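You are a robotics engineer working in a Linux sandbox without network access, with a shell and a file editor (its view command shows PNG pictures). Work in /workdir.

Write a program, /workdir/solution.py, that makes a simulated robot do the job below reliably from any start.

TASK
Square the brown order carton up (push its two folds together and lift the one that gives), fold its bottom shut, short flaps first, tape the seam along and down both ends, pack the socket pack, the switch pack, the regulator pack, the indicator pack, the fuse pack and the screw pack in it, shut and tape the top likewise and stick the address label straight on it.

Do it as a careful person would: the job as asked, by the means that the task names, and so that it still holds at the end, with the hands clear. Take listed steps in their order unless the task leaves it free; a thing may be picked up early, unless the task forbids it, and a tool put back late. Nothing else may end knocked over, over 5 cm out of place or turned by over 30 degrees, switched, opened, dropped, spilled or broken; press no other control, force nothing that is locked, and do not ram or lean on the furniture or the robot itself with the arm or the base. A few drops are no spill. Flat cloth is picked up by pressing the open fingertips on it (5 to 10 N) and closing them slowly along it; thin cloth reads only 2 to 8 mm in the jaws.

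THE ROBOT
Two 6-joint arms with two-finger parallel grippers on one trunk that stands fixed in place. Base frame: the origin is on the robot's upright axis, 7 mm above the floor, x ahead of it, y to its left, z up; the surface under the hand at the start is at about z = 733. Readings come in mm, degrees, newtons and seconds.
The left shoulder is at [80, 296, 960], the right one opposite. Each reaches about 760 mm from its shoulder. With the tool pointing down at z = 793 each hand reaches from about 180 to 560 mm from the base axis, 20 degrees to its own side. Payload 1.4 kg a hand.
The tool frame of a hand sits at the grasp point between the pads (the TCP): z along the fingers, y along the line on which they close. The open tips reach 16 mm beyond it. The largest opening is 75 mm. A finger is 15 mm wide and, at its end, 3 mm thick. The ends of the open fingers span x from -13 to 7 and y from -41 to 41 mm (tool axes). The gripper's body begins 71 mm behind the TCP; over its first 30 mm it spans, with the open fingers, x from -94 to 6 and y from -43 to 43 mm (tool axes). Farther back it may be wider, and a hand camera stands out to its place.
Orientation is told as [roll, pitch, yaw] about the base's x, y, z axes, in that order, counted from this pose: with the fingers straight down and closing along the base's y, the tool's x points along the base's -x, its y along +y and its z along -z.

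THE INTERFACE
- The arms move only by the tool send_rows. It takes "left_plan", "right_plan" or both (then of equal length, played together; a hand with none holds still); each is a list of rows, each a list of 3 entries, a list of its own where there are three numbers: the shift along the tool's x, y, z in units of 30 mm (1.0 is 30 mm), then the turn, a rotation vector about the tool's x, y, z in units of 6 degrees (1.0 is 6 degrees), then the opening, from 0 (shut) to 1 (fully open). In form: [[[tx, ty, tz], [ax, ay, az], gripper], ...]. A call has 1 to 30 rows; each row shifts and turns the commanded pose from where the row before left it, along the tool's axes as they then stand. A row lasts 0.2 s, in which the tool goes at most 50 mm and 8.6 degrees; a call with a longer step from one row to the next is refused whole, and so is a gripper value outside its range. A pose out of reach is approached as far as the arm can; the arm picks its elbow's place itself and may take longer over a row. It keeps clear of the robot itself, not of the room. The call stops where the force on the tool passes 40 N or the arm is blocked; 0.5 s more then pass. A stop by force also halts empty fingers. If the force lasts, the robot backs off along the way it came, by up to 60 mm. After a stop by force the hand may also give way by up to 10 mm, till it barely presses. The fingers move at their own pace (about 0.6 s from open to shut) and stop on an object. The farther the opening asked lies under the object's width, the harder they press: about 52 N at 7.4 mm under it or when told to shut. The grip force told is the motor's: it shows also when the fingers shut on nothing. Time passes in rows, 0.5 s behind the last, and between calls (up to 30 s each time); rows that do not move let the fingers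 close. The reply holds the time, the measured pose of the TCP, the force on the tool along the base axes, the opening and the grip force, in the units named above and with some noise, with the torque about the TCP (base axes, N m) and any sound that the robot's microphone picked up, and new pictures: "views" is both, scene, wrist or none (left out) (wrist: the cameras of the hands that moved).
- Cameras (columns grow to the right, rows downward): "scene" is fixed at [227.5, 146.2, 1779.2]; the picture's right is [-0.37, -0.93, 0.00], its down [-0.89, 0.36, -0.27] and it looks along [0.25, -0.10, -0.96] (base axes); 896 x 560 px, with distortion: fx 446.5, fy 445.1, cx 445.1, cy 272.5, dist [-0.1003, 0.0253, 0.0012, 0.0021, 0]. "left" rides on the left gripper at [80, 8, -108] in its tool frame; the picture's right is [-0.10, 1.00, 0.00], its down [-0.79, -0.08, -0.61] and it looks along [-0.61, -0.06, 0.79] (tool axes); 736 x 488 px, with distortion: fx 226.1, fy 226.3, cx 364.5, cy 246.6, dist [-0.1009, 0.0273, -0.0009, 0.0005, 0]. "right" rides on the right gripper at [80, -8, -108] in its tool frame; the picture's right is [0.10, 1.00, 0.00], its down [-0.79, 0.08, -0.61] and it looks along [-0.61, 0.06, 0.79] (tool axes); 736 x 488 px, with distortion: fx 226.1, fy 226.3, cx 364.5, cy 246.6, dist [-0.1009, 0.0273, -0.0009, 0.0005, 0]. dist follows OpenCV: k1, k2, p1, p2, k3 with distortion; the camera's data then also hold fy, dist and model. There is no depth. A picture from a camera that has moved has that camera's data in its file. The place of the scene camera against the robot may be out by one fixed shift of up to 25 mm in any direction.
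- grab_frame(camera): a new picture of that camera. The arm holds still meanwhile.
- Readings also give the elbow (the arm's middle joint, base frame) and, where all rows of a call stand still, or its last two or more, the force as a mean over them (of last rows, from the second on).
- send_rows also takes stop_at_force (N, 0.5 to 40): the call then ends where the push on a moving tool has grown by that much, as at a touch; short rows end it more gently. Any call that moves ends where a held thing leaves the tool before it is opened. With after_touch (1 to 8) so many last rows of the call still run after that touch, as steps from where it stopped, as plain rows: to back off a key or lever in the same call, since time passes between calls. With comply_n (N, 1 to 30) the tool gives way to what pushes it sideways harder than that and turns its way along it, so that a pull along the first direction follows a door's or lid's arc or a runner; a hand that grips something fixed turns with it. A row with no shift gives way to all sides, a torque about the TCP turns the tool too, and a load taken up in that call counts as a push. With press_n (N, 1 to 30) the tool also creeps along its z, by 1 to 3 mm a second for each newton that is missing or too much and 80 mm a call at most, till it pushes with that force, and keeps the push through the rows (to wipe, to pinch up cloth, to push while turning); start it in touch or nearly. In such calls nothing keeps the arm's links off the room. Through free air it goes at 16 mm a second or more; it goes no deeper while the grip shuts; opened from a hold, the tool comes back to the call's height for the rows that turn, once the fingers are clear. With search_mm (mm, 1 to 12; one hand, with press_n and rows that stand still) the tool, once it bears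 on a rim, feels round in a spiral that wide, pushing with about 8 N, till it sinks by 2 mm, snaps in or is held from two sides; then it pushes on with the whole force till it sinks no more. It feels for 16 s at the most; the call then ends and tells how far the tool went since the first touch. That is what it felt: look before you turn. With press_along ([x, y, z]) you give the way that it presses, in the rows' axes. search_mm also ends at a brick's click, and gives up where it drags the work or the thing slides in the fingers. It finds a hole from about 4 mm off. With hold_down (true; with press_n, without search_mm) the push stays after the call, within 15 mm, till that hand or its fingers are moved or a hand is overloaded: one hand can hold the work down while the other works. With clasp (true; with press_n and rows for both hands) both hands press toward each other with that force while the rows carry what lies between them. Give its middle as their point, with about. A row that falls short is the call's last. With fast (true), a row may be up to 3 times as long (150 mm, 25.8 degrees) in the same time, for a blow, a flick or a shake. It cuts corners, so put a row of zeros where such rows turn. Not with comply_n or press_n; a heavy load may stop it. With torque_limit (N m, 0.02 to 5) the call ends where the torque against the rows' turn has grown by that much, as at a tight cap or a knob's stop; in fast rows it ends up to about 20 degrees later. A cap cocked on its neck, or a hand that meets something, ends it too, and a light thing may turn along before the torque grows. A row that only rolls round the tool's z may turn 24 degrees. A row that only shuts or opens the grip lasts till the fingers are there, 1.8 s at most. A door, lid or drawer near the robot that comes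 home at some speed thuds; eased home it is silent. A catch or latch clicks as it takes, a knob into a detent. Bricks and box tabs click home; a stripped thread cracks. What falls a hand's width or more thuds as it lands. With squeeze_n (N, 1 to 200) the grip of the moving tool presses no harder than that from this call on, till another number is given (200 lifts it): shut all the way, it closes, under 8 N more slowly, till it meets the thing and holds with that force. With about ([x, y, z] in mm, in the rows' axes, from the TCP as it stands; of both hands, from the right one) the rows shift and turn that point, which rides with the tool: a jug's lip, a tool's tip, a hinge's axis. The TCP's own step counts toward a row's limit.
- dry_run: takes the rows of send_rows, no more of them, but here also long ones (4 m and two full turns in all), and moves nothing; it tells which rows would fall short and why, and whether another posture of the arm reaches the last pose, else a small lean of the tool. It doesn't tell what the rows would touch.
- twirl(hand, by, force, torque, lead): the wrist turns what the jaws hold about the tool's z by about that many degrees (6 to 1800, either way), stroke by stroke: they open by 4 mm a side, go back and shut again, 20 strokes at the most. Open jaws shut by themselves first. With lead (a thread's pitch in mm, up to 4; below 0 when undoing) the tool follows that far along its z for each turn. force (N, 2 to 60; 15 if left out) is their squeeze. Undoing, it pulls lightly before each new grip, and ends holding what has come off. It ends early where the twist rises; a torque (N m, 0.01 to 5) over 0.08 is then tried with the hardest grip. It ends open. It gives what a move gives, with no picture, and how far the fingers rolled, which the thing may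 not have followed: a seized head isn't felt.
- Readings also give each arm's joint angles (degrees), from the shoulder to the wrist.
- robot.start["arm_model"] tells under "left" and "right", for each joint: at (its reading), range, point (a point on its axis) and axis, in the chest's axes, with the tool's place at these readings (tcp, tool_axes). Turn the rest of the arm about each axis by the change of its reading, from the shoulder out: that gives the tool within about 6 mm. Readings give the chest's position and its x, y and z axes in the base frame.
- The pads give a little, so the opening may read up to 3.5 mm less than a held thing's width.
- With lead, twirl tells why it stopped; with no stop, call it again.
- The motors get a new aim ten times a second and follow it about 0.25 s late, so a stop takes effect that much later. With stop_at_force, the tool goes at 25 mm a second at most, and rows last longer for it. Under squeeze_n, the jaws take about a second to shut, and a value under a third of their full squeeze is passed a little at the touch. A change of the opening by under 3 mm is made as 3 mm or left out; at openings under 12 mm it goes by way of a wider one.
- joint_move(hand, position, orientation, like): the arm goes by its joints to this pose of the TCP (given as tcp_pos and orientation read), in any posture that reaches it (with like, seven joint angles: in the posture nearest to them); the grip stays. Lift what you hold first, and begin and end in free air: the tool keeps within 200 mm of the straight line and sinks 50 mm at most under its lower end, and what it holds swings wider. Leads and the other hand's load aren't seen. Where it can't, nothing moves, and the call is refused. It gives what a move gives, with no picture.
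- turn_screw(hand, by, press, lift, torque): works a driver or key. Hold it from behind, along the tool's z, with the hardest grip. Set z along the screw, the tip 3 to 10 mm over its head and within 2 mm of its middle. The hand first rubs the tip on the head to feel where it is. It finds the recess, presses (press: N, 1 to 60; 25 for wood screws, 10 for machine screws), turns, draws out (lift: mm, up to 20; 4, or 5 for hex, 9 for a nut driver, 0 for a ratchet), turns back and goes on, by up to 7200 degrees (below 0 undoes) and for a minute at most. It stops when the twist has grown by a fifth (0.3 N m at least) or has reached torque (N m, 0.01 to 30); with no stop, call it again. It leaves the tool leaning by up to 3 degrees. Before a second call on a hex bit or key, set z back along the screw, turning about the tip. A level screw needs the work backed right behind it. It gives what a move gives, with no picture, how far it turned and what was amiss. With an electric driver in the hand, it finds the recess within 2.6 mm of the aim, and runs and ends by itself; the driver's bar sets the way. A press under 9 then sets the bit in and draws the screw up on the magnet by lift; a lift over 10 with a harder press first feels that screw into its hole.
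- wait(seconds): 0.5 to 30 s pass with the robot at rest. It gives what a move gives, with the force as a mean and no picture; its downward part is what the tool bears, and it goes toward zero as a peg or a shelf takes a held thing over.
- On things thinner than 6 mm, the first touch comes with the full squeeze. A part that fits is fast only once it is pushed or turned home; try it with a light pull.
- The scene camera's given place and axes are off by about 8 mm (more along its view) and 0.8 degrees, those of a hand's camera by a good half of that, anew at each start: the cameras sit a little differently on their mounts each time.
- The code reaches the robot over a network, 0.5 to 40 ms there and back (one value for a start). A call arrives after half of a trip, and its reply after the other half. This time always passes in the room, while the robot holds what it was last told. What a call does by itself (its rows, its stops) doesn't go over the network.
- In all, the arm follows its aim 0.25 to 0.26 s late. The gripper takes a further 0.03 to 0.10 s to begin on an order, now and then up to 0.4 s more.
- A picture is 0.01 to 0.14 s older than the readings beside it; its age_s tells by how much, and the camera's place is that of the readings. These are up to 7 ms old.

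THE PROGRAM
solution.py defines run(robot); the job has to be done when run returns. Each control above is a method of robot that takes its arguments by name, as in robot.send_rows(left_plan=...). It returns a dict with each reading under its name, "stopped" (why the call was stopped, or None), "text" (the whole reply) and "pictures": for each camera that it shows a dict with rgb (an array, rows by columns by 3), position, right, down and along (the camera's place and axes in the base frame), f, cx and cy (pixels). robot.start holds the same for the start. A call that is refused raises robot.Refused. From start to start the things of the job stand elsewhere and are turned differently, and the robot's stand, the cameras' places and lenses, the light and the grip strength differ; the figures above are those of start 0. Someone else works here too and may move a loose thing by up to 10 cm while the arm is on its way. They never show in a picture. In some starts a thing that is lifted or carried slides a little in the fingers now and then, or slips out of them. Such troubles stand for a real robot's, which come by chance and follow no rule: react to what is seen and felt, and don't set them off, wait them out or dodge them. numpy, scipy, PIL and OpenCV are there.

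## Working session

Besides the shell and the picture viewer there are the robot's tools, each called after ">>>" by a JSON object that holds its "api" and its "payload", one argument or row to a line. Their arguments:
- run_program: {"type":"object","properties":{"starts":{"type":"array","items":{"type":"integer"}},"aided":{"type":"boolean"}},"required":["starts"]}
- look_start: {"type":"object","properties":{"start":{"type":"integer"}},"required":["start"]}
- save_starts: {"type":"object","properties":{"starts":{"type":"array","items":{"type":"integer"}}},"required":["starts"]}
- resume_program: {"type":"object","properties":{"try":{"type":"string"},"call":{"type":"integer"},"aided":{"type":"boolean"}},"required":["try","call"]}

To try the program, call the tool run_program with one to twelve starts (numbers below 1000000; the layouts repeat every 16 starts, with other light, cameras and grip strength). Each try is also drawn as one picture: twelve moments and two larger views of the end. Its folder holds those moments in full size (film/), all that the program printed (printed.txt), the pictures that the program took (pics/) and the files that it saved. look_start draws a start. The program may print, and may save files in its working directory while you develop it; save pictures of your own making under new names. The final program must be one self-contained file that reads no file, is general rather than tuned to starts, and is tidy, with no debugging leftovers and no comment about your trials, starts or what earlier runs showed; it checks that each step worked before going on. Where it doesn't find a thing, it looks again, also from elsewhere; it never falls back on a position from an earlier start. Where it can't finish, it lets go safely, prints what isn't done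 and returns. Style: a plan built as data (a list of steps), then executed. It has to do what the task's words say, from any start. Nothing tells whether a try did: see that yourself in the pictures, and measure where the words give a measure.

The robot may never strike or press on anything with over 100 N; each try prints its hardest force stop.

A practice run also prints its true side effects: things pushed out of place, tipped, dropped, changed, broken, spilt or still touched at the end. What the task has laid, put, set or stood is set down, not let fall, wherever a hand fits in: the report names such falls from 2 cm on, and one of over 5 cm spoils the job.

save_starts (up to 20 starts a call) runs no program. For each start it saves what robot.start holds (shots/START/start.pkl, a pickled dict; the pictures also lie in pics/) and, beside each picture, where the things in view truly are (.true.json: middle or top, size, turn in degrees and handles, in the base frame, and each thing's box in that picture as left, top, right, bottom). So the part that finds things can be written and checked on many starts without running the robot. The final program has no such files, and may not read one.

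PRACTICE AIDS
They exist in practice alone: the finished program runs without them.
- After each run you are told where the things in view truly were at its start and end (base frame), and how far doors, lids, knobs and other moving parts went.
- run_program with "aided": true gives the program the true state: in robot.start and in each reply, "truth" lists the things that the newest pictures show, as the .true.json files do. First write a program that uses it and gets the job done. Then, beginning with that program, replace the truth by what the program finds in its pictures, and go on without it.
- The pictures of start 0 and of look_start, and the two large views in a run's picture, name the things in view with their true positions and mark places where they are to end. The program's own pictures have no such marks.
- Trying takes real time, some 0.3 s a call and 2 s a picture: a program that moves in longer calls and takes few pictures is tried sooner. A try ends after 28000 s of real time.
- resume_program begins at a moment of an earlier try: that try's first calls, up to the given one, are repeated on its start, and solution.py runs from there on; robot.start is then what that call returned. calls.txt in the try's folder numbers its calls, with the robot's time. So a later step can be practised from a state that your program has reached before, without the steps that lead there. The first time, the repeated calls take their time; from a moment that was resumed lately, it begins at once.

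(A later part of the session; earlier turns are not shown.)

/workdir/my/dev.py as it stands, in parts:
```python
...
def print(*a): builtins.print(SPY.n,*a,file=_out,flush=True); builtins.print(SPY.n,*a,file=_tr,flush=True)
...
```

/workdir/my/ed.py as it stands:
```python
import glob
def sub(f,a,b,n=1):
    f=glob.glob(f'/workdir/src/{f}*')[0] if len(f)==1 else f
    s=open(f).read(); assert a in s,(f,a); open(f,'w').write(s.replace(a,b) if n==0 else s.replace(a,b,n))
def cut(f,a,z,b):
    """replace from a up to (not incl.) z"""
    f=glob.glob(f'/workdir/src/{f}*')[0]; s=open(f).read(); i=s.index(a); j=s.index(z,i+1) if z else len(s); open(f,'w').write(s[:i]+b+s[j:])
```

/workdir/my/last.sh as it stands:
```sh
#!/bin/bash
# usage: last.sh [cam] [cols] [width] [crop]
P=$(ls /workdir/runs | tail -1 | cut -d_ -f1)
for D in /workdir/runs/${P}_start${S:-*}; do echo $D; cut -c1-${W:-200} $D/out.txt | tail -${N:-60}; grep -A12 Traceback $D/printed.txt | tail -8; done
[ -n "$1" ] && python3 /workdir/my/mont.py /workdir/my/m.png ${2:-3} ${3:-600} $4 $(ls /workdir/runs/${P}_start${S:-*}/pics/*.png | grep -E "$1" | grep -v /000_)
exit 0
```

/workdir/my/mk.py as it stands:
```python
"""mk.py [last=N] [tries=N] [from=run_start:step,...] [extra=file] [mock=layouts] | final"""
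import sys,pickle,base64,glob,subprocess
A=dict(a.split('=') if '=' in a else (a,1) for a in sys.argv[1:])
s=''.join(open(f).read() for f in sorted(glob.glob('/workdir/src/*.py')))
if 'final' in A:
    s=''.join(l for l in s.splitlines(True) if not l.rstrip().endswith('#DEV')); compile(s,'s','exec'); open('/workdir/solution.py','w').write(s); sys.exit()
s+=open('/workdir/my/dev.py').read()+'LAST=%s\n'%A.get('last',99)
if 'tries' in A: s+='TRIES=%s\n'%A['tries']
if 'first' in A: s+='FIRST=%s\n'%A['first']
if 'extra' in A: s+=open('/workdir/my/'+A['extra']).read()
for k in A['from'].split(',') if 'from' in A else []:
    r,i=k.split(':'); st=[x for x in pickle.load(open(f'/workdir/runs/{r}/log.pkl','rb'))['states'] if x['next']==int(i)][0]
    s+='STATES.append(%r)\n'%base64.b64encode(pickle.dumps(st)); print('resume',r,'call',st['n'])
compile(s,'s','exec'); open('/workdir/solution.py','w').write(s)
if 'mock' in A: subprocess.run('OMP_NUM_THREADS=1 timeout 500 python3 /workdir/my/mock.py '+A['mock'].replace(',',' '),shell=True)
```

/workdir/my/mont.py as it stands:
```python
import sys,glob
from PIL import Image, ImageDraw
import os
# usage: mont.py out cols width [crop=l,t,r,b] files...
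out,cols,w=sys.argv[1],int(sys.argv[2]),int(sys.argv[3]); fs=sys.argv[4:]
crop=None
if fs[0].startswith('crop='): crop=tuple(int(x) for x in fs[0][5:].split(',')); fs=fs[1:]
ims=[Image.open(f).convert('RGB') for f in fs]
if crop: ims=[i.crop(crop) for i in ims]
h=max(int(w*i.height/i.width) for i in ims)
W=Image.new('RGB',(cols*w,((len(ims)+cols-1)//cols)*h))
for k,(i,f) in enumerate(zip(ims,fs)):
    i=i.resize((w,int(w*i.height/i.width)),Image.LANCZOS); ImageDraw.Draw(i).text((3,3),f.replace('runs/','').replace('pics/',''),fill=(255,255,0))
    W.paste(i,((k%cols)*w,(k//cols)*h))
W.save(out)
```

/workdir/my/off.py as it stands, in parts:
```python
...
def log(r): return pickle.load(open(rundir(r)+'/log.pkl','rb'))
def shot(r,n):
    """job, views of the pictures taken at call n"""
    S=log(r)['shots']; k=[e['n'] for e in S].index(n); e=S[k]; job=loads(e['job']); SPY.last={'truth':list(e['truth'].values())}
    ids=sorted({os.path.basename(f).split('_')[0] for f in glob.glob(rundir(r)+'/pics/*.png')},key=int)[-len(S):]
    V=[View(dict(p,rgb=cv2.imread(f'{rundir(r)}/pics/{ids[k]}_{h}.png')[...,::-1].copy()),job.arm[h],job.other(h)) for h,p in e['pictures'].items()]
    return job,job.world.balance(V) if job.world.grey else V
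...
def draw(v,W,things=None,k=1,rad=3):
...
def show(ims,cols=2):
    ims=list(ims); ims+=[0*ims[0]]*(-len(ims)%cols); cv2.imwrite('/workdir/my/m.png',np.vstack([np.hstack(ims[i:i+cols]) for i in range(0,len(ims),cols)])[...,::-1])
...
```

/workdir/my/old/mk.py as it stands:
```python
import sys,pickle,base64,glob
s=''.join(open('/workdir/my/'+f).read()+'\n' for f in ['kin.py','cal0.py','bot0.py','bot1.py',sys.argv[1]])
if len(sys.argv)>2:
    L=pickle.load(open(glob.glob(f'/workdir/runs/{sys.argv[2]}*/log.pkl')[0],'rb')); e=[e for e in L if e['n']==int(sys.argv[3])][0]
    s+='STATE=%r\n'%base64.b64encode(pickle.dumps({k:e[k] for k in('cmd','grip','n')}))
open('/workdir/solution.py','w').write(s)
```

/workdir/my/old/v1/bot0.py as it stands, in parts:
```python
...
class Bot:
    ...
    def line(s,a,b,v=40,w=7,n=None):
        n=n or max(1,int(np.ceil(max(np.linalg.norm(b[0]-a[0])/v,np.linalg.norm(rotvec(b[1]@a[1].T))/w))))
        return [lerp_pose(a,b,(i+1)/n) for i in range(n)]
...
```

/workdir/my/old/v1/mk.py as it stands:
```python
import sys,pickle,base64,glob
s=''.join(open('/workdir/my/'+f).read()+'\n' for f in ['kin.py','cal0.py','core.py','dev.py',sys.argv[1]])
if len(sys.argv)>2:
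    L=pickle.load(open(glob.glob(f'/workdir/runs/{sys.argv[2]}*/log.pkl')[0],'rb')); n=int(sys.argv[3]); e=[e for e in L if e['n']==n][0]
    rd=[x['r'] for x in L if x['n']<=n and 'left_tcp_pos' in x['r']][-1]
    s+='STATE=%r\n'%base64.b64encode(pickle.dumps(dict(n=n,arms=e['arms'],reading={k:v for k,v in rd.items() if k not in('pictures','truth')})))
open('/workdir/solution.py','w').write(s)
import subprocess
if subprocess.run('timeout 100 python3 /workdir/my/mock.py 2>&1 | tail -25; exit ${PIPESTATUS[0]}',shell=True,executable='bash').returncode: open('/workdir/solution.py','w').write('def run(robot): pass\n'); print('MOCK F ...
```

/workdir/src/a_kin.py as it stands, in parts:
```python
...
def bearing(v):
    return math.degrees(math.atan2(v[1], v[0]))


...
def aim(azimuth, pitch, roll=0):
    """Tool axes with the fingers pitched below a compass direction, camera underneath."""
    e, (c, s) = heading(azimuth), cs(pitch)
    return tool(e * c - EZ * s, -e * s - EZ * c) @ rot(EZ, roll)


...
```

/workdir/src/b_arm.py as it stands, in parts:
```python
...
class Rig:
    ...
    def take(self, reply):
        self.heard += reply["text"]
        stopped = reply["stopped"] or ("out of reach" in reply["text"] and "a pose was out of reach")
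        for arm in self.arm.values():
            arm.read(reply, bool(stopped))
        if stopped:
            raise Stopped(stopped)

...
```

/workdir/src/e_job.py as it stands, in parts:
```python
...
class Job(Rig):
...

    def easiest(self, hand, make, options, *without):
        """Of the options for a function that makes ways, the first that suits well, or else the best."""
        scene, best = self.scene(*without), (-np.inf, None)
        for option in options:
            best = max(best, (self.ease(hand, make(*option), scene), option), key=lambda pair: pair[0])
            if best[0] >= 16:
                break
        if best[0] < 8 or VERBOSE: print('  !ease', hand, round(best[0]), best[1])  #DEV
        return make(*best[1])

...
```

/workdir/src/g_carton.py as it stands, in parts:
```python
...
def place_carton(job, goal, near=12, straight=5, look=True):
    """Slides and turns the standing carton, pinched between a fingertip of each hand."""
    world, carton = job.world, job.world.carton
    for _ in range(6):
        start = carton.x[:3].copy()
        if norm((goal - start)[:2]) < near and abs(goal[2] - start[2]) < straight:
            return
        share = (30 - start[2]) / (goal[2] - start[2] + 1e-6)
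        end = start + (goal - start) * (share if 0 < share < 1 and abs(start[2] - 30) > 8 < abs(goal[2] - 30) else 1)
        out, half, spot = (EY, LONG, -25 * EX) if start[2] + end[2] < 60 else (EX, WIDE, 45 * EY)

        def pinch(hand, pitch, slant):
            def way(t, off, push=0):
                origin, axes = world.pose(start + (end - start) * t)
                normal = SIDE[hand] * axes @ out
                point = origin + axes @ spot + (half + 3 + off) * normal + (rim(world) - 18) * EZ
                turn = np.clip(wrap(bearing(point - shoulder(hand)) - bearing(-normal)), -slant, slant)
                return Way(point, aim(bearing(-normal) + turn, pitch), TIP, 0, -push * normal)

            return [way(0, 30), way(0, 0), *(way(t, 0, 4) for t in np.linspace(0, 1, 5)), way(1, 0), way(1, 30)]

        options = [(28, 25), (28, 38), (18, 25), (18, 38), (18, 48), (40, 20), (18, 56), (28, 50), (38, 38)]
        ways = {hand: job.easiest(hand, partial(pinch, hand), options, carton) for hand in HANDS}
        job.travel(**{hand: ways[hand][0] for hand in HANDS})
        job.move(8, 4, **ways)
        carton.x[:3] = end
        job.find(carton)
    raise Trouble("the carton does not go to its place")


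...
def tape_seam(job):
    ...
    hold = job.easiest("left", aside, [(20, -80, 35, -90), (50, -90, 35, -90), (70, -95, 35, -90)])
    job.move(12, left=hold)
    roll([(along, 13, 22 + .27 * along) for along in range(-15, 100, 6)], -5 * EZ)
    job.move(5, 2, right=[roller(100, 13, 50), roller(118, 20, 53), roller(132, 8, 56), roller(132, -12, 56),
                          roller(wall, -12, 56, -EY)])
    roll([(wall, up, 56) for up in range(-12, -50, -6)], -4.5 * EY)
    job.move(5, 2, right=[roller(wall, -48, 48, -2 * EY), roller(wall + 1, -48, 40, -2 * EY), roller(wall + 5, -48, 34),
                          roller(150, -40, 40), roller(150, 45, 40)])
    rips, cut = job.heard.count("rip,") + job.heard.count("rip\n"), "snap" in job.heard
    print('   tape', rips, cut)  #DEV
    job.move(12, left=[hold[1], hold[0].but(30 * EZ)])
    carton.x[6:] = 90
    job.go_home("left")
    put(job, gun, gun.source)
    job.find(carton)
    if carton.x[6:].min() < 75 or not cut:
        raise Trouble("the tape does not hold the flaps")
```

>>> {"api": "resume_program", "payload": {
  "try": "065_start9",
  "call": 137,
  "aided": true
}}

```text
start 9: the program ran to its end; ended at 464 s after 52 calls; force stops 0; side effects: none; picture: runs/072_start9/film.png
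truly, at the start (base frame, mm): brown order carton middle [393.0, 2.0, 735.0], turned -93.0 degrees; socket pack middle [305.0, 208.0, 755.0], turned -88.0 degrees; brown order carton inside top [346.0, 5.0, 811.0], turned -93.0 degrees; switch pack middle [317.0, 401.0, 755.0], turned 124.0 degrees; regulator pack middle [598.0, 79.0, 754.0], turned 57.0 degrees; indicator pack middle [490.0, 281.0, 747.0], turned 145.0 degrees; fuse pack middle [420.0, 174.0, 749.0], turned -61.0 degrees; screw pack middle [608.0, 161.0, 748.0], turned -24.0 degrees; address label middle [438.0, -506.0, 808.0], turned -93.0 degrees; brown order carton left bottom flap middle [308.0, 42.0, 741.0], turned to 0.0 degrees (shut 90.0, open 0.0); brown order carton left wall middle [395.0, 37.0, 741.0], turned to 2.0 degrees (shut 90.0, open 0.0); brown order carton back bottom flap middle [293.0, -142.0, 744.0], turned to 0.0 degrees (shut 90.0, open 0.0); brown order carton front bottom flap middle [302.0, 7.0, 735.0], turned to 0.0 degrees (shut 90.0, open 0.0); brown order carton left top flap middle [482.0, 32.0, 741.0], turned to 0.0 degrees (shut 90.0, open 0.0); brown order carton back wall middle [384.0, -148.0, 744.0], turned to 178.0 degrees (shut 90.0, open 0.0); brown order carton front top flap middle [484.0, -3.0, 735.0], turned to 0.0 degrees (shut 90.0, open 0.0)
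truly, at the end (base frame, mm): brown order carton middle [372.0, -61.0, 862.0], turned -35.0 degrees; socket pack middle [526.0, 375.0, 755.0], turned -166.0 degrees; brown order carton inside top [416.0, 2.0, 909.0], turned -35.0 degrees; switch pack middle [317.0, 401.0, 755.0], turned 124.0 degrees; regulator pack middle [471.0, 421.0, 754.0], turned 29.0 degrees; indicator pack middle [580.0, 303.0, 747.0], turned 90.0 degrees; fuse pack middle [514.0, 530.0, 749.0], turned 27.0 degrees; screw pack middle [420.0, 537.0, 748.0], turned 34.0 degrees; address label middle [438.0, -506.0, 808.0], turned -93.0 degrees; brown order carton front bottom flap middle [389.0, -36.0, 938.0], turned to 53.3 degrees (shut 90.0, open 0.0); brown order carton left bottom flap middle [357.0, 41.0, 909.0], turned to 93.0 degrees (shut 90.0, open 0.0); brown order carton left wall middle [327.0, 65.0, 862.0], turned to 87.4 degrees (shut 90.0, open 0.0); brown order carton back bottom flap middle [448.0, 36.0, 938.0], turned to 53.3 degrees (shut 90.0, open 0.0); brown order carton right bottom flap middle [480.0, -41.0, 909.0], turned to 93.6 degrees (shut 90.0, open 0.0); brown order carton back wall middle [465.0, 61.0, 862.0], turned to 92.6 degrees (shut 90.0, open 0.0); brown order carton left top flap middle [327.0, 65.0, 775.0], turned to -0.0 degrees (shut 90.0, open 0.0)
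truly, parts that move: brown order carton left bottom flap turns from 90 (shut) to 0 (open) degrees: 0 at the start, 0 to 153 on the way, 93 at the end; brown order carton left wall turns from 90 (shut) to 0 (open) degrees: 2 at the start, 2 to 90.9 on the way, 87.4 at the end; brown order carton back bottom flap turns from 90 (shut) to 0 (open) degrees: 0 at the start, 0 to 90.4 on the way, 53.3 at the end; brown order carton front bottom flap turns from 90 (shut) to 0 (open) degrees: 0 at the start, 0 to 90.4 on the way, 53.3 at the end; brown order carton left top flap turns from 90 (shut) to 0 (open) degrees: 0 at the start, 0 to 0 on the way, -0 at the end; brown order carton back wall turns from 90 (shut) to 0 (open) degrees: 178 at the start, 89.1 to 178 on the way, 92.6 at the end; brown order carton front top flap turns from 90 (shut) to 0 (open) degrees: 0 at the start, 0 to 1.8 on the way, 1.1 at the end; brown order carton right bottom flap turns from 90 (shut) to 0 (open) degrees: -0 at the start, -0 to 154 on the way, 93.6 at the end
```

```bash
cd /workdir/my; ./last.sh
```

```text
/workdir/runs/072_start9
137 resumed 0.0 [array([0, 0, 0]), array([0, -0, -0])]
137 == 6 stand the carton bottom up t293 real 0
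139    span 228 lw90
141    turned [2 -0 0] [-1 3 -2] [426 125 877] [428 -99 871] turn 88
145    see carton [430 7 1 90 1 1 3 -1] d [5 -3 1] 0.83 err [3 -3 -0] lw89 ft2
145 == 7 set the carton for the bottom flaps t318 real 19
145 == 8 fold the short bottom flaps t318 real 19
161    held [3 3] [152 151] lw89 lb153 rb154
165    see carton [431 7 1 89 91 91 2 -4] d [1 -0 -0] 0.80 err [4 -3 -0] lw89 lb93 rb94
165 == 9 turn the carton for the bottom seam t378 real 74
169    see carton [401 -23 27 88 91 92 2 -3] d [-27 -21 -3] 0.63 err [4 -4 -1] lw89 lb93 rb94
173    see carton [419 -7 55 88 91 92 1 -0] d [-6 4 -2] 0.65 err [5 -4 0] lw87 lb93 rb94
173 == 10 fold the long bottom flaps t410 real 95
185    held [7 5] [89 88] lw87 bb90 lb93 rb94 fb90
189    see carton [422 -3 55 88 90 92 56 55] d [2 3 -0] 0.66 err [4 -2 0] lw87 bb53 lb93 rb94 fb53
189 == end t464 real 140
```

```bash
cd /workdir/my; python3 - <<'E'
from ed import *
sub('g',"options = [(28, 25), (28, 38), (18, 25), (18, 38), (18, 48), (40, 20), (18, 56), (28, 50), (38, 38)]","options = list(itertools.product((20, 32, 44, 56), (0, 90, -90)))")
sub('g',"def pinch(hand, pitch, slant):","def pinch(hand, slant, twist):")
sub('g',"aim(bearing(-normal) + turn, pitch)","aim(bearing(-normal) + turn, 13, twist)")
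E
V=1 N=400 python3 mk.py mock=9,5 | grep -E "^(9|12|15|21|23|26) |layout" | grep -v ==; python3 mk.py last=14 tries=1 from=072_start9:11
```

```text
--- layout 9
9   !ease left -105 (20, 0)
9   !ease right 24 (44, 0)
9   !limit left [31 -15 178 -64 80 -4] [330 113 896]
9   !ease left 15 (56, -90)
9   !ease right 11 (20, 0)
9   !route right -3 (0, 2, 7, 1) [32, 66] [182 -203 1126]
12   !ease left 15 (56, -90)
12   !ease right 11 (20, 0)
12   !ease left -105 (20, 0)
12   !ease right 24 (44, 0)
12   !limit left [32 -14 178 -65 81 -4] [330 113 896]
12   !limit left [32 -14 178 -65 81 -4] [330 113 896]
15   !ease left 17 (20, -90)
15   !ease right 21 (20, 0)
15   !near r4-carton -15 r7-carton -14 r9-carton -14
15    took socket pack miss [-0 0 0] width 0.0
15   slot [37, 26, 22, 5, 5] 15 [39 42 92 33 97 -54]
21   !ease left 18 (20, 0)
21   !ease right 21 (20, 0)
23   !ease left -175 (20, 0)
23   !ease right 13 (32, 90)
23   !near l21-body -8
23   !limit left [31 47 179 -126 80 -4] [330 113 824]
23   !limit left [31 31 176 -108 80 -4] [333 115 841]
23   !ease left 15 (56, -90)
23   !ease right -137 (20, 0)
23   !route right 4 (0, 4, 1) [67, -8] [306 -18 824]
23   !near r21-body -8
23   !limit right [43 38 164 -91 84 3] [306 -18 824]
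23   !limit right [34 41 170 -100 84 2] [327 -80 824]
26   !ease left 15 (56, -90)
26   !ease right -137 (20, 0)
26   !route right 4 (0, 2, 1) [67, -8] [327 -80 824]
26   !near r21-body -8
26   !limit right [34 41 168 -100 85 3] [327 -80 824]
26   !limit right [34 41 168 -100 85 3] [327 -80 824]
26   !ease left -172 (20, 0)
26   !ease right 13 (32, 90)
26   !route left 4 (0, 3, 1) [67, -8] [330 109 824]
26   !near l21-body -8
26   !limit left [34 46 179 -125 83 -3] [330 109 824]
26   !limit left [34 46 179 -125 83 -3] [330 109 824]
--- layout 5
9   !ease left -103 (20, 0)
9   !ease right 17 (32, 90)
9   !limit left [25 -23 177 -52 73 -2] [330 130 908]
9   !ease left 11 (56, -90)
9   !ease right 19 (20, 0)
12   !ease left 11 (56, -90)
12   !ease right 19 (20, 0)
12   !ease left -103 (20, 0)
12   !ease right 17 (32, 90)
12   !limit left [25 -22 177 -53 74 -2] [330 130 908]
12   !limit left [25 -22 177 -53 74 -2] [330 130 908]
15   !ease left 24 (32, -90)
15   !ease right 22 (20, 90)
15    took socket pack miss [-0 -0 -0] width 0.0
15   slot [30, 26, 22, 5, 5] 11 [38 42 89 38 95 -51]
21   !ease left 21 (32, 0)
21   !ease right 22 (20, 90)
23   !ease left -158 (20, 0)
23   !ease right 14 (32, 90)
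23   !limit left [25 39 180 -118 73 -2] [330 130 836]
23   !route left -2 (0, 2, 7, 1) [5, 67] [180 206 1138]
23   !limit left [25 26 176 -102 73 -2] [332 134 850]
23   !ease left 11 (56, -90)
23   !ease right -116 (20, 0)
23   !route right 4 (0, 3, 1) [67, 5] [306 -1 836]
23   !limit right [36 33 167 -89 86 -2] [327 -70 836]
26   !ease left 11 (56, -90)
26   !ease right -116 (20, 0)
26   !route right 4 (0, 2, 1) [67, 5] [327 -70 836]
26   !limit right [36 33 167 -89 86 -1] [327 -70 836]
26   !limit right [36 33 167 -89 86 -1] [327 -70 836]
26   !ease left -163 (20, 0)
26   !ease right 14 (32, 90)
26   !limit left [21 41 181 -120 70 -3] [330 142 836]
26   !limit left [21 41 181 -120 70 -3] [330 142 836]
resume 072_start9 call 189
```

```bash
cd /workdir/my; python3 - <<'E'
from ed import *
sub('g',"options = list(itertools.product((20, 32, 44, 56), (0, 90, -90)))","options = [*itertools.product((13,), (20, 32, 44, 56), (0, 90, -90)),\n                   *itertools.product((28, 20, 40), (25, 38, 50), (0,))]")
sub('g',"def pinch(hand, slant, twist):","def pinch(hand, pitch, slant, twist):")
sub('g',"aim(bearing(-normal) + turn, 13, twist)","aim(bearing(-normal) + turn, pitch, twist)")
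sub('g',"options, carton) for hand","options, carton, enough=9) for hand")
sub('e',"options, *without):","options, *without, enough=16):")
sub('e',"if best[0] >= 16:","if best[0] >= enough:")
E
V=1 N=400 python3 mk.py mock=9 | grep -E "^(9|12|15|21|23|26) |layout" | grep -v ==; python3 mk.py last=14 tries=1 from=072_start9:11
```

```text
--- layout 9
9   !ease left 24 (28, 25, 0)
9   !ease right 11 (13, 32, 0)
9   !ease left 14 (13, 56, 0)
9   !ease right 11 (13, 20, 0)
9   !route right -3 (0, 2, 7, 1) [32, 66] [182 -203 1126]
12   !ease left 14 (13, 56, 0)
12   !ease right 11 (13, 20, 0)
12   !ease left 24 (28, 25, 0)
12   !ease right 11 (13, 32, 0)
15   !ease left 14 (13, 20, 0)
15   !ease right 21 (13, 20, 0)
15   !near r4-carton -15 r7-carton -14 r9-carton -14
15    took socket pack miss [-0 0 0] width 0.0
15   slot [37, 26, 22, 5, 5] 15 [39 42 92 33 97 -54]
21   !ease left 18 (13, 20, 0)
21   !ease right 21 (13, 20, 0)
23   !ease left 29 (40, 25, 0)
23   !ease right 11 (13, 32, 0)
23   !ease left 14 (13, 56, 0)
23   !ease right 25 (28, 25, 0)
23   !route right -6 (0, 2, 10, 1) [32, 67] [182 -203 1126]
26   !ease left 14 (13, 56, 0)
26   !ease right 25 (28, 25, 0)
26   !ease left 30 (40, 25, 0)
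26   !ease right 11 (13, 32, 0)
resume 072_start9 call 189
```

>>> {"api": "resume_program", "payload": {
  "try": "072_start9",
  "call": 189,
  "aided": true
}}

```text
start 9: the program ran to its end; ended at 679 s after 101 calls; force stops 0; side effects: none; picture: runs/073_start9/film.png
truly, at the start (base frame, mm): brown order carton middle [393.0, 2.0, 735.0], turned -93.0 degrees; socket pack middle [305.0, 208.0, 755.0], turned -88.0 degrees; brown order carton inside top [346.0, 5.0, 811.0], turned -93.0 degrees; switch pack middle [317.0, 401.0, 755.0], turned 124.0 degrees; regulator pack middle [598.0, 79.0, 754.0], turned 57.0 degrees; indicator pack middle [490.0, 281.0, 747.0], turned 145.0 degrees; fuse pack middle [420.0, 174.0, 749.0], turned -61.0 degrees; screw pack middle [608.0, 161.0, 748.0], turned -24.0 degrees; address label middle [438.0, -506.0, 808.0], turned -93.0 degrees; brown order carton left bottom flap middle [308.0, 42.0, 741.0], turned to 0.0 degrees (shut 90.0, open 0.0); brown order carton left wall middle [395.0, 37.0, 741.0], turned to 2.0 degrees (shut 90.0, open 0.0); brown order carton back bottom flap middle [293.0, -142.0, 744.0], turned to 0.0 degrees (shut 90.0, open 0.0); brown order carton front bottom flap middle [302.0, 7.0, 735.0], turned to 0.0 degrees (shut 90.0, open 0.0); brown order carton left top flap middle [482.0, 32.0, 741.0], turned to 0.0 degrees (shut 90.0, open 0.0); brown order carton back wall middle [384.0, -148.0, 744.0], turned to 178.0 degrees (shut 90.0, open 0.0); brown order carton front top flap middle [484.0, -3.0, 735.0], turned to 0.0 degrees (shut 90.0, open 0.0)
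truly, at the end (base frame, mm): brown order carton middle [504.0, 14.0, 788.0], turned -92.0 degrees; socket pack middle [526.0, 375.0, 755.0], turned -166.0 degrees; switch pack middle [317.0, 401.0, 755.0], turned 124.0 degrees; regulator pack middle [471.0, 421.0, 754.0], turned 29.0 degrees; indicator pack middle [580.0, 303.0, 747.0], turned 90.0 degrees; fuse pack middle [514.0, 530.0, 749.0], turned 27.0 degrees; screw pack middle [420.0, 537.0, 748.0], turned 34.0 degrees; address label middle [438.0, -506.0, 808.0], turned -93.0 degrees; brown order carton back top flap middle [351.0, 13.0, 879.0], turned to 0.8 degrees (shut 90.0, open 0.0); brown order carton right top flap middle [424.0, -98.0, 875.0], turned to -0.0 degrees (shut 90.0, open 0.0); brown order carton left top flap middle [431.0, 126.0, 875.0], turned to -0.0 degrees (shut 90.0, open 0.0); brown order carton back wall middle [351.0, 13.0, 788.0], turned to 92.5 degrees (shut 90.0, open 0.0); brown order carton right wall middle [423.0, -98.0, 788.0], turned to 87.5 degrees (shut 90.0, open 0.0); brown order carton front top flap middle [504.0, 14.0, 879.0], turned to 0.2 degrees (shut 90.0, open 0.0); brown order carton left wall middle [431.0, 126.0, 788.0], turned to 87.5 degrees (shut 90.0, open 0.0); brown order carton right bottom flap middle [423.0, -60.0, 739.0], turned to 90.9 degrees (shut 90.0, open 0.0)
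truly, parts that move: brown order carton left bottom flap turns from 90 (shut) to 0 (open) degrees: 0 at the start, 0 to 153 on the way, 90.2 at the end; brown order carton left wall turns from 90 (shut) to 0 (open) degrees: 2 at the start, 2 to 90.9 on the way, 87.5 at the end; brown order carton back bottom flap turns from 90 (shut) to 0 (open) degrees: 0 at the start, 0 to 90.4 on the way, 90.3 at the end; brown order carton front bottom flap turns from 90 (shut) to 0 (open) degrees: 0 at the start, 0 to 90.4 on the way, 90.3 at the end; brown order carton left top flap turns from 90 (shut) to 0 (open) degrees: 0 at the start, 0 to 0 on the way, -0 at the end; brown order carton back wall turns from 90 (shut) to 0 (open) degrees: 178 at the start, 89.1 to 178 on the way, 92.5 at the end; brown order carton front top flap turns from 90 (shut) to 0 (open) degrees: 0 at the start, 0 to 0.2 on the way, 0.2 at the end; brown order carton right bottom flap turns from 90 (shut) to 0 (open) degrees: -0 at the start, -0 to 154 on the way, 90.9 at the end
```

```bash
cd /workdir/my; ./last.sh
```

```text
/workdir/runs/073_start9
189 resumed 0.0 [array([0, 0, -0]), array([0, 0, 0])]
189 == 11 tape the bottom seam t464 real 0
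194    took tape gun miss [-0 0 0] width 21.8 held err [1 -0 0]
197    see tape [3 -8 -2] d [3 -8 -2] 0.39 held err [2 -1 -5] 
197    see carton [424 -2 55 88 90 93 57 58] d [2 1 -0] 0.76 err [7 -1 0] lw87 bb53 lb93 rb94 fb53
199    shut [-4 -3 -2] lw87 bb90 lb93 rb94 fb90
252    tape 1 True
257    down [-4 4 0] held err [1 0 -7]
262    see carton [421 -4 55 88 89 94 92 98] d [-1 -1 -0] 0.67 err [4 -2 0] lw87 bb90 lb93 rb94 fb90
262 == 12 set the carton straight t592 real 132
266    see carton [426 -0 32 87 90 92 91 104] d [3 -2 2] 0.59 err [3 -6 0] lw87 bb90 lb93 rb94 fb90
270    see carton [415 7 6 87 91 93 101 107] d [-10 -3 6] 0.67 err [1 -5 0] lw87 bb90 lb93 rb94 fb90
274    see carton [428 8 -1 87 91 93 107 109] d [3 -2 -1] 0.68 err [1 -4 -1] lw87 bb90 lb93 rb94 fb90
274 == 13 tip the carton on its side t630 real 158
276    span 228 lw87 lb93 rb94 fb90
278    turned [0 -0 2] [-3 2 -1] [452 124 831] [453 -99 826] turn -178
282    see carton [427 5 2] d [2 -5 2] 0.51 err [-57 -8 1] lw87 lb92 rb92
282 == 14 stand the carton on its bottom t654 real 177
284    span 228 lw88 lb92 rb92
286    turned [7 1 2] [-6 3 -1] [430 126 806] [422 -98 804] turn -91
290    see carton [431 9 -2 93 3 1 4 1] d [6 -1 -2] 0.81 err [2 -5 -0] lw88 rb91
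290 == end t678 real 195
```

```bash
cd /workdir/my; grep -E "heard|roll" ../runs/073_start9/trace.txt | cut -c1-60 | awk '{printf "%s | ", $0}' | sed 's/lw87[^|]*//g; s/  */ /g'; ls ../runs/073_start9/pics; python3 mont.py m.png 2 736 $(ls ../runs/073_start9/pics/*.png | grep -E "left|right" | sed -n '6,9p')
```

```text
202 ['heard: rip'] | 202 roll -126.5 -45.0 -1.3 4.1 -0.4 | 203 ['heard: rip'] | 203 roll -126.5 -35.0 -4.0 4.3 -5.9 | 204 roll -126.5 -25.0 -5.3 4.8 -9.1 | 205 roll -126.5 -15.0 -4.3 4.8 -9.1 | 206 ['heard: rip'] | 206 roll -126.5 -10.0 -1.6 4.9 -7.2 | 208 ['heard: rip'] | 208 roll -96.0 13.0 2.2 1.0 -3.2 | 209 roll -90.0 13.0 2.2 -4.8 -3.0 | 210 roll -84.0 13.0 1.2 -6.4 -3.2 | 211 roll -78.0 13.0 -0.5 -5.9 -3.3 | 212 ['heard: rip'] | 212 roll -72.0 13.0 -0.8 -6.8 -3.3 | 213 roll -66.0 13.0 -0.5 -7.0 -3.3 | 214 roll -60.0 13.0 -0.1 -6.7 -3.3 | 215 ['heard: rip'] | 215 roll -54.0 13.0 -0.1 -7.5 -3.1 | 216 roll -48.0 13.0 0.5 -7.0 -3.0 | 217 roll -42.0 13.0 -0.3 -7.2 -3.3 | 218 ['heard: rip'] | 218 roll -36.0 13.0 -0.2 -7.2 -3.4 | 219 roll -30.0 13.0 -0.8 -7.5 -3.3 | 220 roll -24.0 13.0 -0.3 -7.7 -3.4 | 223 ['heard: rip'] | 223 roll -15.0 13.0 -0.1 -5.9 -3.3 | 224 roll -9.0 13.0 -0.3 -4.7 -3.4 | 225 ['heard: rip'] | 225 roll -3.0 13.0 -1.2 -4.8 -3.6 | 226 roll 3.0 13.0 -0.7 -6.1 -3.2 | 227 roll 9.0 13.0 0.1 -4.5 -3.6 | 228 ['heard: rip'] | 228 roll 15.0 13.0 -0.4 -5.1 -3.4 | 229 roll 21.0 13.0 0.1 -4.5 -3.5 | 230 roll 27.0 13.0 -0.3 -3.6 -3.2 | 231 ['heard: rip'] | 231 roll 33.0 13.0 -1.7 -1.7 -3.4 | 232 roll 39.0 13.0 -1.4 -2.7 -3.2 | 233 roll 45.0 13.0 0.2 -4.8 -3.0 | 234 ['heard: rip'] | 234 roll 51.0 13.0 0.5 -5.5 -3.0 | 235 roll 57.0 13.0 -0.1 -4.3 -2.9 | 236 roll 63.0 13.0 0.8 -4.5 -2.9 | 237 ['heard: rip'] | 237 roll 69.0 13.0 -0.0 -5.2 -2.9 | 238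 roll 75.0 13.0 -1.2 -4.6 -2.6 | 239 roll 81.0 13.0 -0.8 -6.0 -2.8 | 240 ['heard: rip'] | 240 roll 87.0 13.0 -0.3 -6.6 -2.7 | 241 roll 93.0 13.0 -0.3 -5.7 -2.8 | 242 roll 99.0 13.0 -1.3 -6.8 -2.9 | 244 ['heard: rip'] | 244 roll 126.5 -12.0 2.6 2.2 2.6 | 245 roll 126.5 -18.0 2.4 2.4 7.7 | 246 roll 126.5 -24.0 -0.4 2.3 8.9 | 247 ['heard: rip'] | 247 roll 126.5 -30.0 -0.3 2.1 8.2 | 248 roll 126.5 -36.0 -0.3 2.6 8.6 | 249 roll 126.5 -42.0 -1.1 2.5 7.9 | 250 roll 126.5 -48.0 -0.9 2.8 7.6 | 251 ['heard: rip, snap'] | 228_left.json
228_left.png
228_right.json
228_right.png
230_right.json
230_right.png
237_left.json
237_left.png
237_right.json
237_right.png
305_left.json
305_left.png
305_right.json
305_right.png
310_left.json
310_left.png
310_right.json
310_right.png
314_left.json
314_left.png
314_right.json
314_right.png
318_left.json
318_left.png
318_right.json
318_right.png
323_scene.json
323_scene.png
327_left.json
327_left.png
327_right.json
327_right.png
331_scene.json
331_scene.png
335_left.json
335_left.png
335_right.json
335_right.png
```

View /workdir/my/m.png

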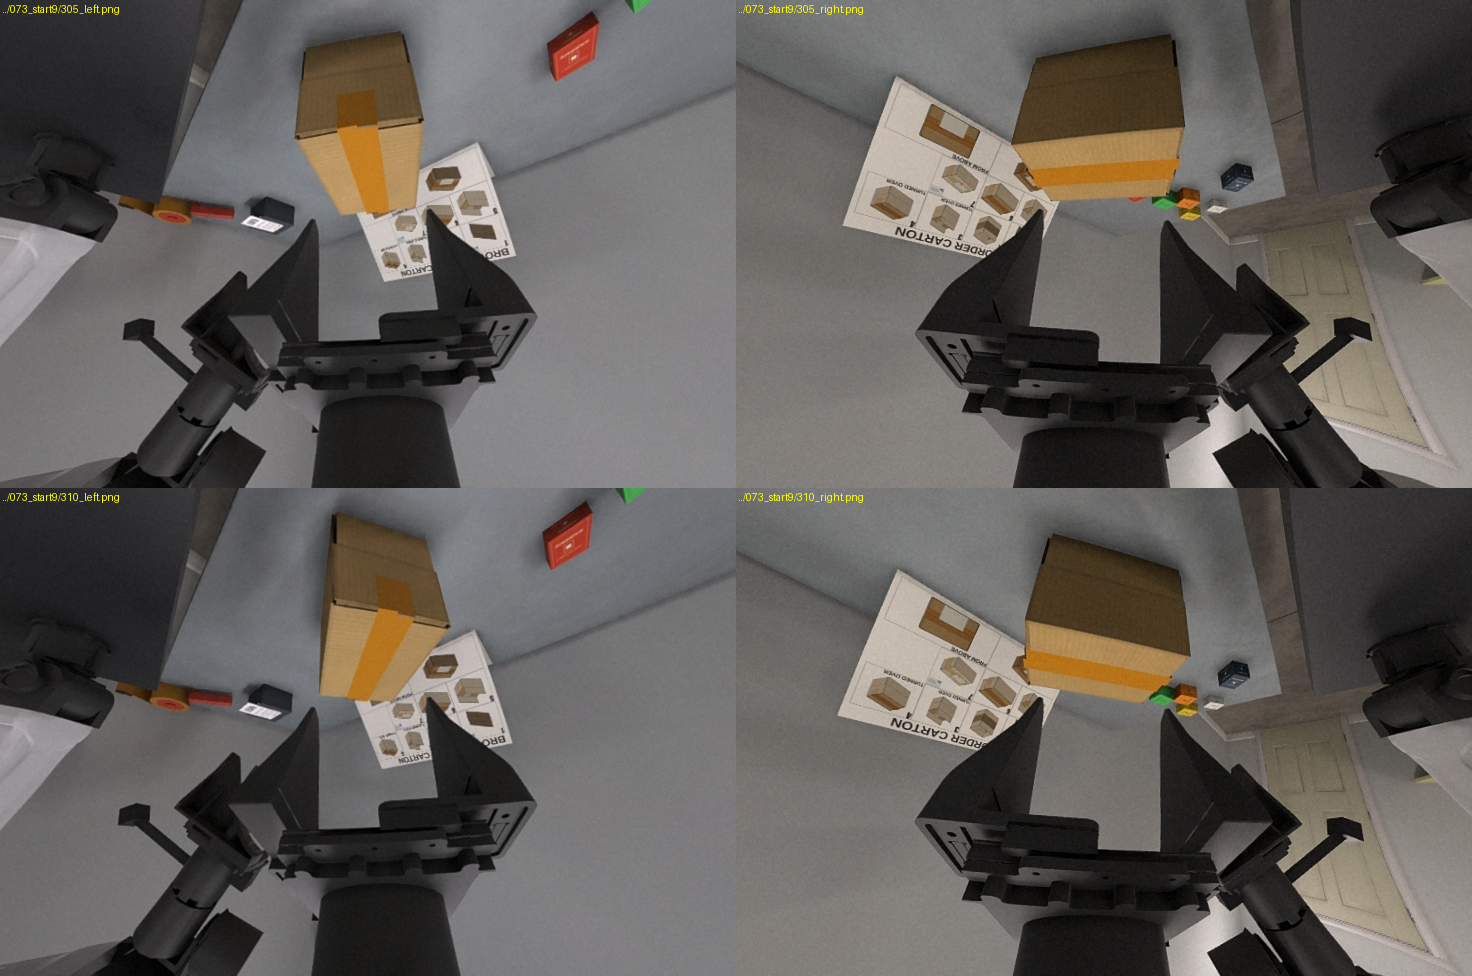

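```bash
cd /workdir/my; python3 - <<'E'
from ed import *
sub('b','self.heard += reply["text"]','self.heard += "".join(line for line in reply["text"].splitlines() if line.startswith("heard"))')
sub('g','job.heard.count("rip,") + job.heard.count("rip\\n")','job.heard.count("rip")')
E
python3 mk.py last=25 tries=1 from=073_start9:15
```

```text
resume 073_start9 call 290
```

>>> {"api": "resume_program", "payload": {
  "try": "073_start9",
  "call": 290,
  "aided": true
}}

```text
start 9: the program ran to its end; ended at 720 s after 18 calls; force stops 0; side effects: none; picture: runs/074_start9/film.png
truly, at the start (base frame, mm): brown order carton middle [393.0, 2.0, 735.0], turned -93.0 degrees; socket pack middle [305.0, 208.0, 755.0], turned -88.0 degrees; brown order carton inside top [346.0, 5.0, 811.0], turned -93.0 degrees; switch pack middle [317.0, 401.0, 755.0], turned 124.0 degrees; regulator pack middle [598.0, 79.0, 754.0], turned 57.0 degrees; indicator pack middle [490.0, 281.0, 747.0], turned 145.0 degrees; fuse pack middle [420.0, 174.0, 749.0], turned -61.0 degrees; screw pack middle [608.0, 161.0, 748.0], turned -24.0 degrees; address label middle [438.0, -506.0, 808.0], turned -93.0 degrees; brown order carton left bottom flap middle [308.0, 42.0, 741.0], turned to 0.0 degrees (shut 90.0, open 0.0); brown order carton left wall middle [395.0, 37.0, 741.0], turned to 2.0 degrees (shut 90.0, open 0.0); brown order carton back bottom flap middle [293.0, -142.0, 744.0], turned to 0.0 degrees (shut 90.0, open 0.0); brown order carton front bottom flap middle [302.0, 7.0, 735.0], turned to 0.0 degrees (shut 90.0, open 0.0); brown order carton left top flap middle [482.0, 32.0, 741.0], turned to 0.0 degrees (shut 90.0, open 0.0); brown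 order carton back wall middle [384.0, -148.0, 744.0], turned to 178.0 degrees (shut 90.0, open 0.0); brown order carton front top flap middle [484.0, -3.0, 735.0], turned to 0.0 degrees (shut 90.0, open 0.0)
truly, at the end (base frame, mm): brown order carton middle [485.0, 81.0, 788.0], turned -89.0 degrees; socket pack middle [526.0, 375.0, 755.0], turned -166.0 degrees; brown order carton inside top [409.0, 80.0, 741.0], turned -89.0 degrees; switch pack middle [317.0, 401.0, 755.0], turned 124.0 degrees; regulator pack middle [471.0, 421.0, 754.0], turned 29.0 degrees; indicator pack middle [580.0, 303.0, 747.0], turned 90.0 degrees; fuse pack middle [514.0, 530.0, 749.0], turned 27.0 degrees; screw pack middle [420.0, 537.0, 748.0], turned 34.0 degrees; address label middle [438.0, -506.0, 808.0], turned -93.0 degrees; brown order carton left top flap middle [407.0, 189.0, 875.0], turned to -0.0 degrees (shut 90.0, open 0.0)
truly, parts that move: brown order carton left bottom flap turns from 90 (shut) to 0 (open) degrees: 0 at the start, 0 to 93 on the way, 90.2 at the end; brown order carton left wall turns from 90 (shut) to 0 (open) degrees: 2 at the start, 2 to 87.5 on the way, 87.5 at the end; brown order carton back bottom flap turns from 90 (shut) to 0 (open) degrees: 0 at the start, 0 to 90.4 on the way, 90.3 at the end; brown order carton front bottom flap turns from 90 (shut) to 0 (open) degrees: 0 at the start, 0 to 90.4 on the way, 90.3 at the end; brown order carton left top flap turns from 90 (shut) to 0 (open) degrees: 0 at the start, 0 to 0 on the way, -0 at the end; brown order carton back wall turns from 90 (shut) to 0 (open) degrees: 178 at the start, 92.5 to 178 on the way, 92.5 at the end; brown order carton front top flap turns from 90 (shut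) to 0 (open) degrees: 0 at the start, 0 to 0.2 on the way, 0.2 at the end; brown order carton right bottom flap turns from 90 (shut) to 0 (open) degrees: 93.6 at the start, 90.9 to 93.6 on the way, 90.9 at the end
```

```bash
cd /workdir/my; ./last.sh
```

```text
/workdir/runs/074_start9
290 resumed 0.0 [array([-0, 0, 0]), array([0, 0, 0])]
290 == 15 pack the socket pack t678 real 0
294    see carton [412 73 0 93 0 1 3 1] d [2 -2 0] 0.82 err [3 -4 -0] lw88
296    see socket [553 432 15] d [0 0 0] 0.00 err [25 60 1] 
298    see socket [527 370 13] d [-25 -62 -2] 0.47 err [-0 -2 -1] 
298 pack the socket pack: the socket pack lies elsewhere now
308    see carton [413 74 0 92 6 4 4 -1] d [1 1 -0] 0.66 err [3 -3 -1] 
308    see regulator [473 419 27] d [4 -11 9] 0.73 err [0 1 -2] 
308 FAILED
308 == end t720 real 28
```

```bash
cd /workdir/my; python3 mk.py last=29 tries=2 from=073_start9:15
```

```text
resume 073_start9 call 290
```

>>> {"api": "resume_program", "payload": {
  "try": "073_start9",
  "call": 290,
  "aided": true
}}

```text
start 9: the program ran to its end; ended at 1228 s after 196 calls; force stops 0; side effects: none; picture: runs/075_start9/film.png
truly, at the start (base frame, mm): brown order carton middle [393.0, 2.0, 735.0], turned -93.0 degrees; socket pack middle [305.0, 208.0, 755.0], turned -88.0 degrees; brown order carton inside top [346.0, 5.0, 811.0], turned -93.0 degrees; switch pack middle [317.0, 401.0, 755.0], turned 124.0 degrees; regulator pack middle [598.0, 79.0, 754.0], turned 57.0 degrees; indicator pack middle [490.0, 281.0, 747.0], turned 145.0 degrees; fuse pack middle [420.0, 174.0, 749.0], turned -61.0 degrees; screw pack middle [608.0, 161.0, 748.0], turned -24.0 degrees; address label middle [438.0, -506.0, 808.0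], turned -93.0 degrees; brown order carton left bottom flap middle [308.0, 42.0, 741.0], turned to 0.0 degrees (shut 90.0, open 0.0); brown order carton left wall middle [395.0, 37.0, 741.0], turned to 2.0 degrees (shut 90.0, open 0.0); brown order carton back bottom flap middle [293.0, -142.0, 744.0], turned to 0.0 degrees (shut 90.0, open 0.0); brown order carton front bottom flap middle [302.0, 7.0, 735.0], turned to 0.0 degrees (shut 90.0, open 0.0); brown order carton left top flap middle [482.0, 32.0, 741.0], turned to 0.0 degrees (shut 90.0, open 0.0); brown order carton back wall middle [384.0, -148.0, 744.0], turned to 178.0 degrees (shut 90.0, open 0.0); brown order carton front top flap middle [484.0, -3.0, 735.0], turned to 0.0 degrees (shut 90.0, open 0.0)
truly, at the end (base frame, mm): brown order carton middle [452.0, 51.0, 788.0], turned -40.0 degrees; indicator pack middle [424.0, -72.0, 754.0], turned 49.0 degrees; fuse pack middle [422.0, 16.0, 799.0], turned 49.0 degrees; screw pack middle [384.0, -26.0, 797.0], turned -130.0 degrees; address label middle [438.0, -506.0, 808.0], turned -93.0 degrees
truly, parts that move: brown order carton left bottom flap turns from 90 (shut) to 0 (open) degrees: 0 at the start, 0 to 90.2 on the way, 89.7 at the end; brown order carton left wall turns from 90 (shut) to 0 (open) degrees: 2 at the start, 2 to 87.5 on the way, 87.5 at the end; brown order carton back bottom flap turns from 90 (shut) to 0 (open) degrees: 0 at the start, 0 to 90.3 on the way, 90 at the end; brown order carton front bottom flap turns from 90 (shut) to 0 (open) degrees: 0 at the start, 0 to 90.3 on the way, 90 at the end; brown order carton left top flap turns from 90 (shut) to 0 (open) degrees: 0 at the start, 0 to 139.1 on the way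, 84.1 at the end; brown order carton back wall turns from 90 (shut) to 0 (open) degrees: 178 at the start, 92.5 to 178 on the way, 92.5 at the end; brown order carton front top flap turns from 90 (shut) to 0 (open) degrees: 0 at the start, 0 to 0.7 on the way, 0.7 at the end; brown order carton back top flap turns from 90 (shut) to 0 (open) degrees: 0.8 at the start, 0.5 to 0.8 on the way, 0.5 at the end
```

```bash
cd /workdir/my; N=100 ./last.sh
```

```text
/workdir/runs/075_start9
290 resumed 0.0 [array([-0, 0, 0]), array([0, 0, 0])]
290 == 15 pack the socket pack t678 real 0
294    see carton [412 73 0 93 0 1 3 1] d [2 -2 0] 0.83 err [3 -4 -0] lw88 lb90
296    see socket [553 432 15] d [0 0 0] 0.00 err [25 60 1] 
298    see socket [528 370 12] d [-25 -62 -3] 0.47 err [0 -2 -1] 
298 pack the socket pack: the socket pack lies elsewhere now
308    see carton [412 74 0 92 6 3 4 -1] d [0 1 -0] 0.62 err [3 -3 -1] 
308    see regulator [472 419 27] d [4 -12 9] 0.73 err [-0 1 -2] 
308   stage socket pack [527 373 14] [317 557 -45]
313    took socket pack miss [-2 -1 -1] width 48.9 held err [-1 -1 -0]
315    down [0 -0 -1] held err [-1 2 -3]
323    took socket pack miss [-2 -0 -2] width 48.9 held err [2 -3 -1]
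325    see socket [3 -2 0] d [3 -2 0] 0.24 held err [1 -1 -2] 
325    see carton [411 74 0 93 -0 37 3 -0] d [-1 -0 0] 0.85 err [2 -3 -1] lw88
325   slot [36, 26, -14, -10, -6] 14 [39 41 95 33 97 -53]
330 == 16 pack the switch pack t770 real 84
335    took switch pack miss [-2 1 -1] width 48.9 held err [-0 -1 -1]
337    see switch [2 -3 1] d [2 -3 1] 0.21 held err [1 0 -2] 
337    see carton [411 74 0 93 -0 37 3 -1] d [-0 0 -0] 0.85 err [1 -3 -1] lw88
337   slot [35, 25, -12, -8, -8] 14 [38 47 84 54 85 -54]
342 == 17 pack the regulator pack t800 real 120
348    took regulator pack miss [-2 2 -2] width 48.9 held err [-1 2 -1]
351    see carton [412 74 0 93 -0 34 3 -1] d [1 0 -0] 0.78 err [1 -3 -1] rb91
351   slot [64, 22, -9, -19, -17] 30 [37 36 104 13 78 -55]
356 == 18 pack the indicator pack t837 real 159
361    took indicator pack miss [2 -1 2] width 46.8 held err [-1 3 2]
363    see indicator [-2 -1 0] d [-2 -1 0] 0.29 held err [2 1 -0] 
363    see carton [412 67 0 93 -0 34 2 -1] d [-0 -7 0] 0.78 err [1 -4 -1] lw88
363   slot [64, 14, 1, -17, -14] 30 [37 42 96 30 67 -51]
368 == 19 pack the fuse pack t865 real 189
373    took fuse pack miss [-1 1 -2] width 47.0 held err [-2 3 -1]
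375    see fuse [3 1 1] d [3 1 1] 0.15 held err [-1 -2 -0] 
375    see carton [411 65 0 93 -3 41 3 -2] d [-0 -2 -0] 0.82 err [3 -5 -1] lw88
375   slot [42, 19, -2, -15, -16] 17 [39 40 88 41 95 -53]
380 == 20 pack the screw pack t893 real 219
386    took screw pack miss [-2 -0 0] width 39.5 held err [1 0 1]
389    see screw [0 0 0] d [0 0 0] 0.00 held err [1 2 1] 
389    see carton [412 65 0 93 -3 1 4 -2] d [0 0 0] 0.83 err [3 -5 -1] lw88
389   slot [43, 20, 17, 10, 10] 18 [40 42 86 52 86 -52]
394 == 21 set the carton for the top flaps t929 real 257
399    see carton [423 10 0 93 4 -1 4 2] d [-2 0 0] 0.82 err [2 -4 -1] lw88 rb90
399 == 22 fold the short top flaps t947 real 272
414    held [3 4] [138 132] lw88 bb90 lb90 rb90 lt139 rt135
418    see carton [425 11 0 93 91 91 4 -3] d [1 0 -0] 0.74 err [3 -4 -1] lw88 rb90 lt84 rt82
418 == 23 turn the carton for the top seam t1005 real 349
422    see carton [435 -1 24 92 93 91 4 -2] d [10 0 -6] 0.75 err [4 -6 0] lw88 bb90 lt84 rt82
424   !route right -8 (0, 2, 10, 1) [32, 67] [182 -204 1128]
426    see carton [407 -4 47 93 94 94 2 1] d [-18 7 -10] 0.70 err [4 -4 0] lw88 bb90 lt84 rt82
428   !route right -4 (0, 2, 10, 1) [32, 67] [182 -204 1128]
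430    see carton [408 -8 48 93 95 96 2 1] d [-17 3 -9] 0.72 err [4 -4 0] lw88 bb90 lt84 rt82
432   !route right -4 (0, 2, 10, 1) [32, 67] [182 -203 1128]
434    see carton [408 -10 49 93 97 98 2 1] d [-17 1 -8] 0.72 err [3 -3 -0] lw88 bb90 lt84 rt82
436   !route right -4 (0, 2, 10, 1) [32, 67] [182 -203 1128]
438    see carton [408 -11 49 93 98 100 2 1] d [-17 0 -8] 0.72 err [4 -3 0] lw88 bb90 lt84 rt82
440   !route right -4 (0, 2, 10, 1) [32, 67] [182 -203 1128]
442    see carton [409 -11 49 93 99 103 2 1] d [-16 -0 -8] 0.72 err [4 -3 0] lw88 bb90 lt84 rt82
442 turn the carton for the top seam: the carton does not go to its place
452    see carton [407 -10 49 93 100 104 2 2] d [-2 1 -0] 0.74 err [2 -3 -0] 
454   !route right -4 (0, 2, 10, 1) [31, 67] [182 -203 1128]
456    see carton [409 -12 49 93 101 106 2 1] d [-16 -1 -8] 0.72 err [5 -3 0] lw88 bb90 lt84 rt82
458   !route right -4 (0, 2, 10, 1) [32, 67] [182 -203 1128]
460    see carton [408 -12 49 93 102 109 2 1] d [-17 -1 -8] 0.71 err [4 -3 1] lw88 bb90 lt84 rt82
462   !route right -4 (0, 2, 10, 1) [32, 67] [182 -203 1128]
464    see carton [408 -12 50 93 102 111 2 1] d [-17 -1 -7] 0.72 err [4 -3 -0] lw88 bb90 lt84 rt82
466   !route right -4 (0, 2, 10, 1) [32, 67] [182 -203 1128]
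468    see carton [409 -12 50 93 102 114 2 2] d [-16 -1 -7] 0.72 err [4 -3 0] lw88 bb90 lt84 rt82
470   !route right -4 (0, 2, 10, 1) [31, 67] [182 -203 1128]
472    see carton [409 -13 50 93 103 115 2 1] d [-16 -2 -7] 0.73 err [5 -3 0] lw88 bb90 lt84 rt82
474   !route right -4 (0, 2, 10, 1) [32, 67] [182 -203 1128]
476    see carton [409 -13 51 93 102 117 2 2] d [-16 -2 -6] 0.73 err [5 -3 1] lw88 bb90 lt84 rt82
476 turn the carton for the top seam: the carton does not go to its place
486    see carton [408 -13 50 93 103 116 2 2] d [-1 0 -0] 0.73 err [4 -2 0] 
486 FAILED
486 == end t1227 real 516
```

```bash
cd /workdir/my; cat > v1.py <<'E'
from off import *
r=sys.argv[1]; ims=[]
for a in sys.argv[2:]:
    n,h=int(a[:-1]),a[-1]; job,V=shot(r,n)
    for v in V:
        if v.arm.hand[0]==h.lower(): ims.append(draw(v,job.world,rad=0) if h.isupper() else v.rgb.copy())
show(ims)
E
python3 -c "
from off import *
print([e['n'] for e in log('075_start9')['shots']])"; python3 v1.py 075_start9 325L 325R 368l 394l
```

```text
[294, 296, 298, 302, 304, 306, 308, 310, 320, 325, 330, 332, 337, 342, 345, 351, 356, 358, 363, 368, 370, 375, 380, 383, 389, 394, 399, 418, 422, 426, 430, 434, 438, 442, 446, 448, 450, 452, 456, 460, 464, 468, 472, 476, 480, 482, 484, 486]
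```

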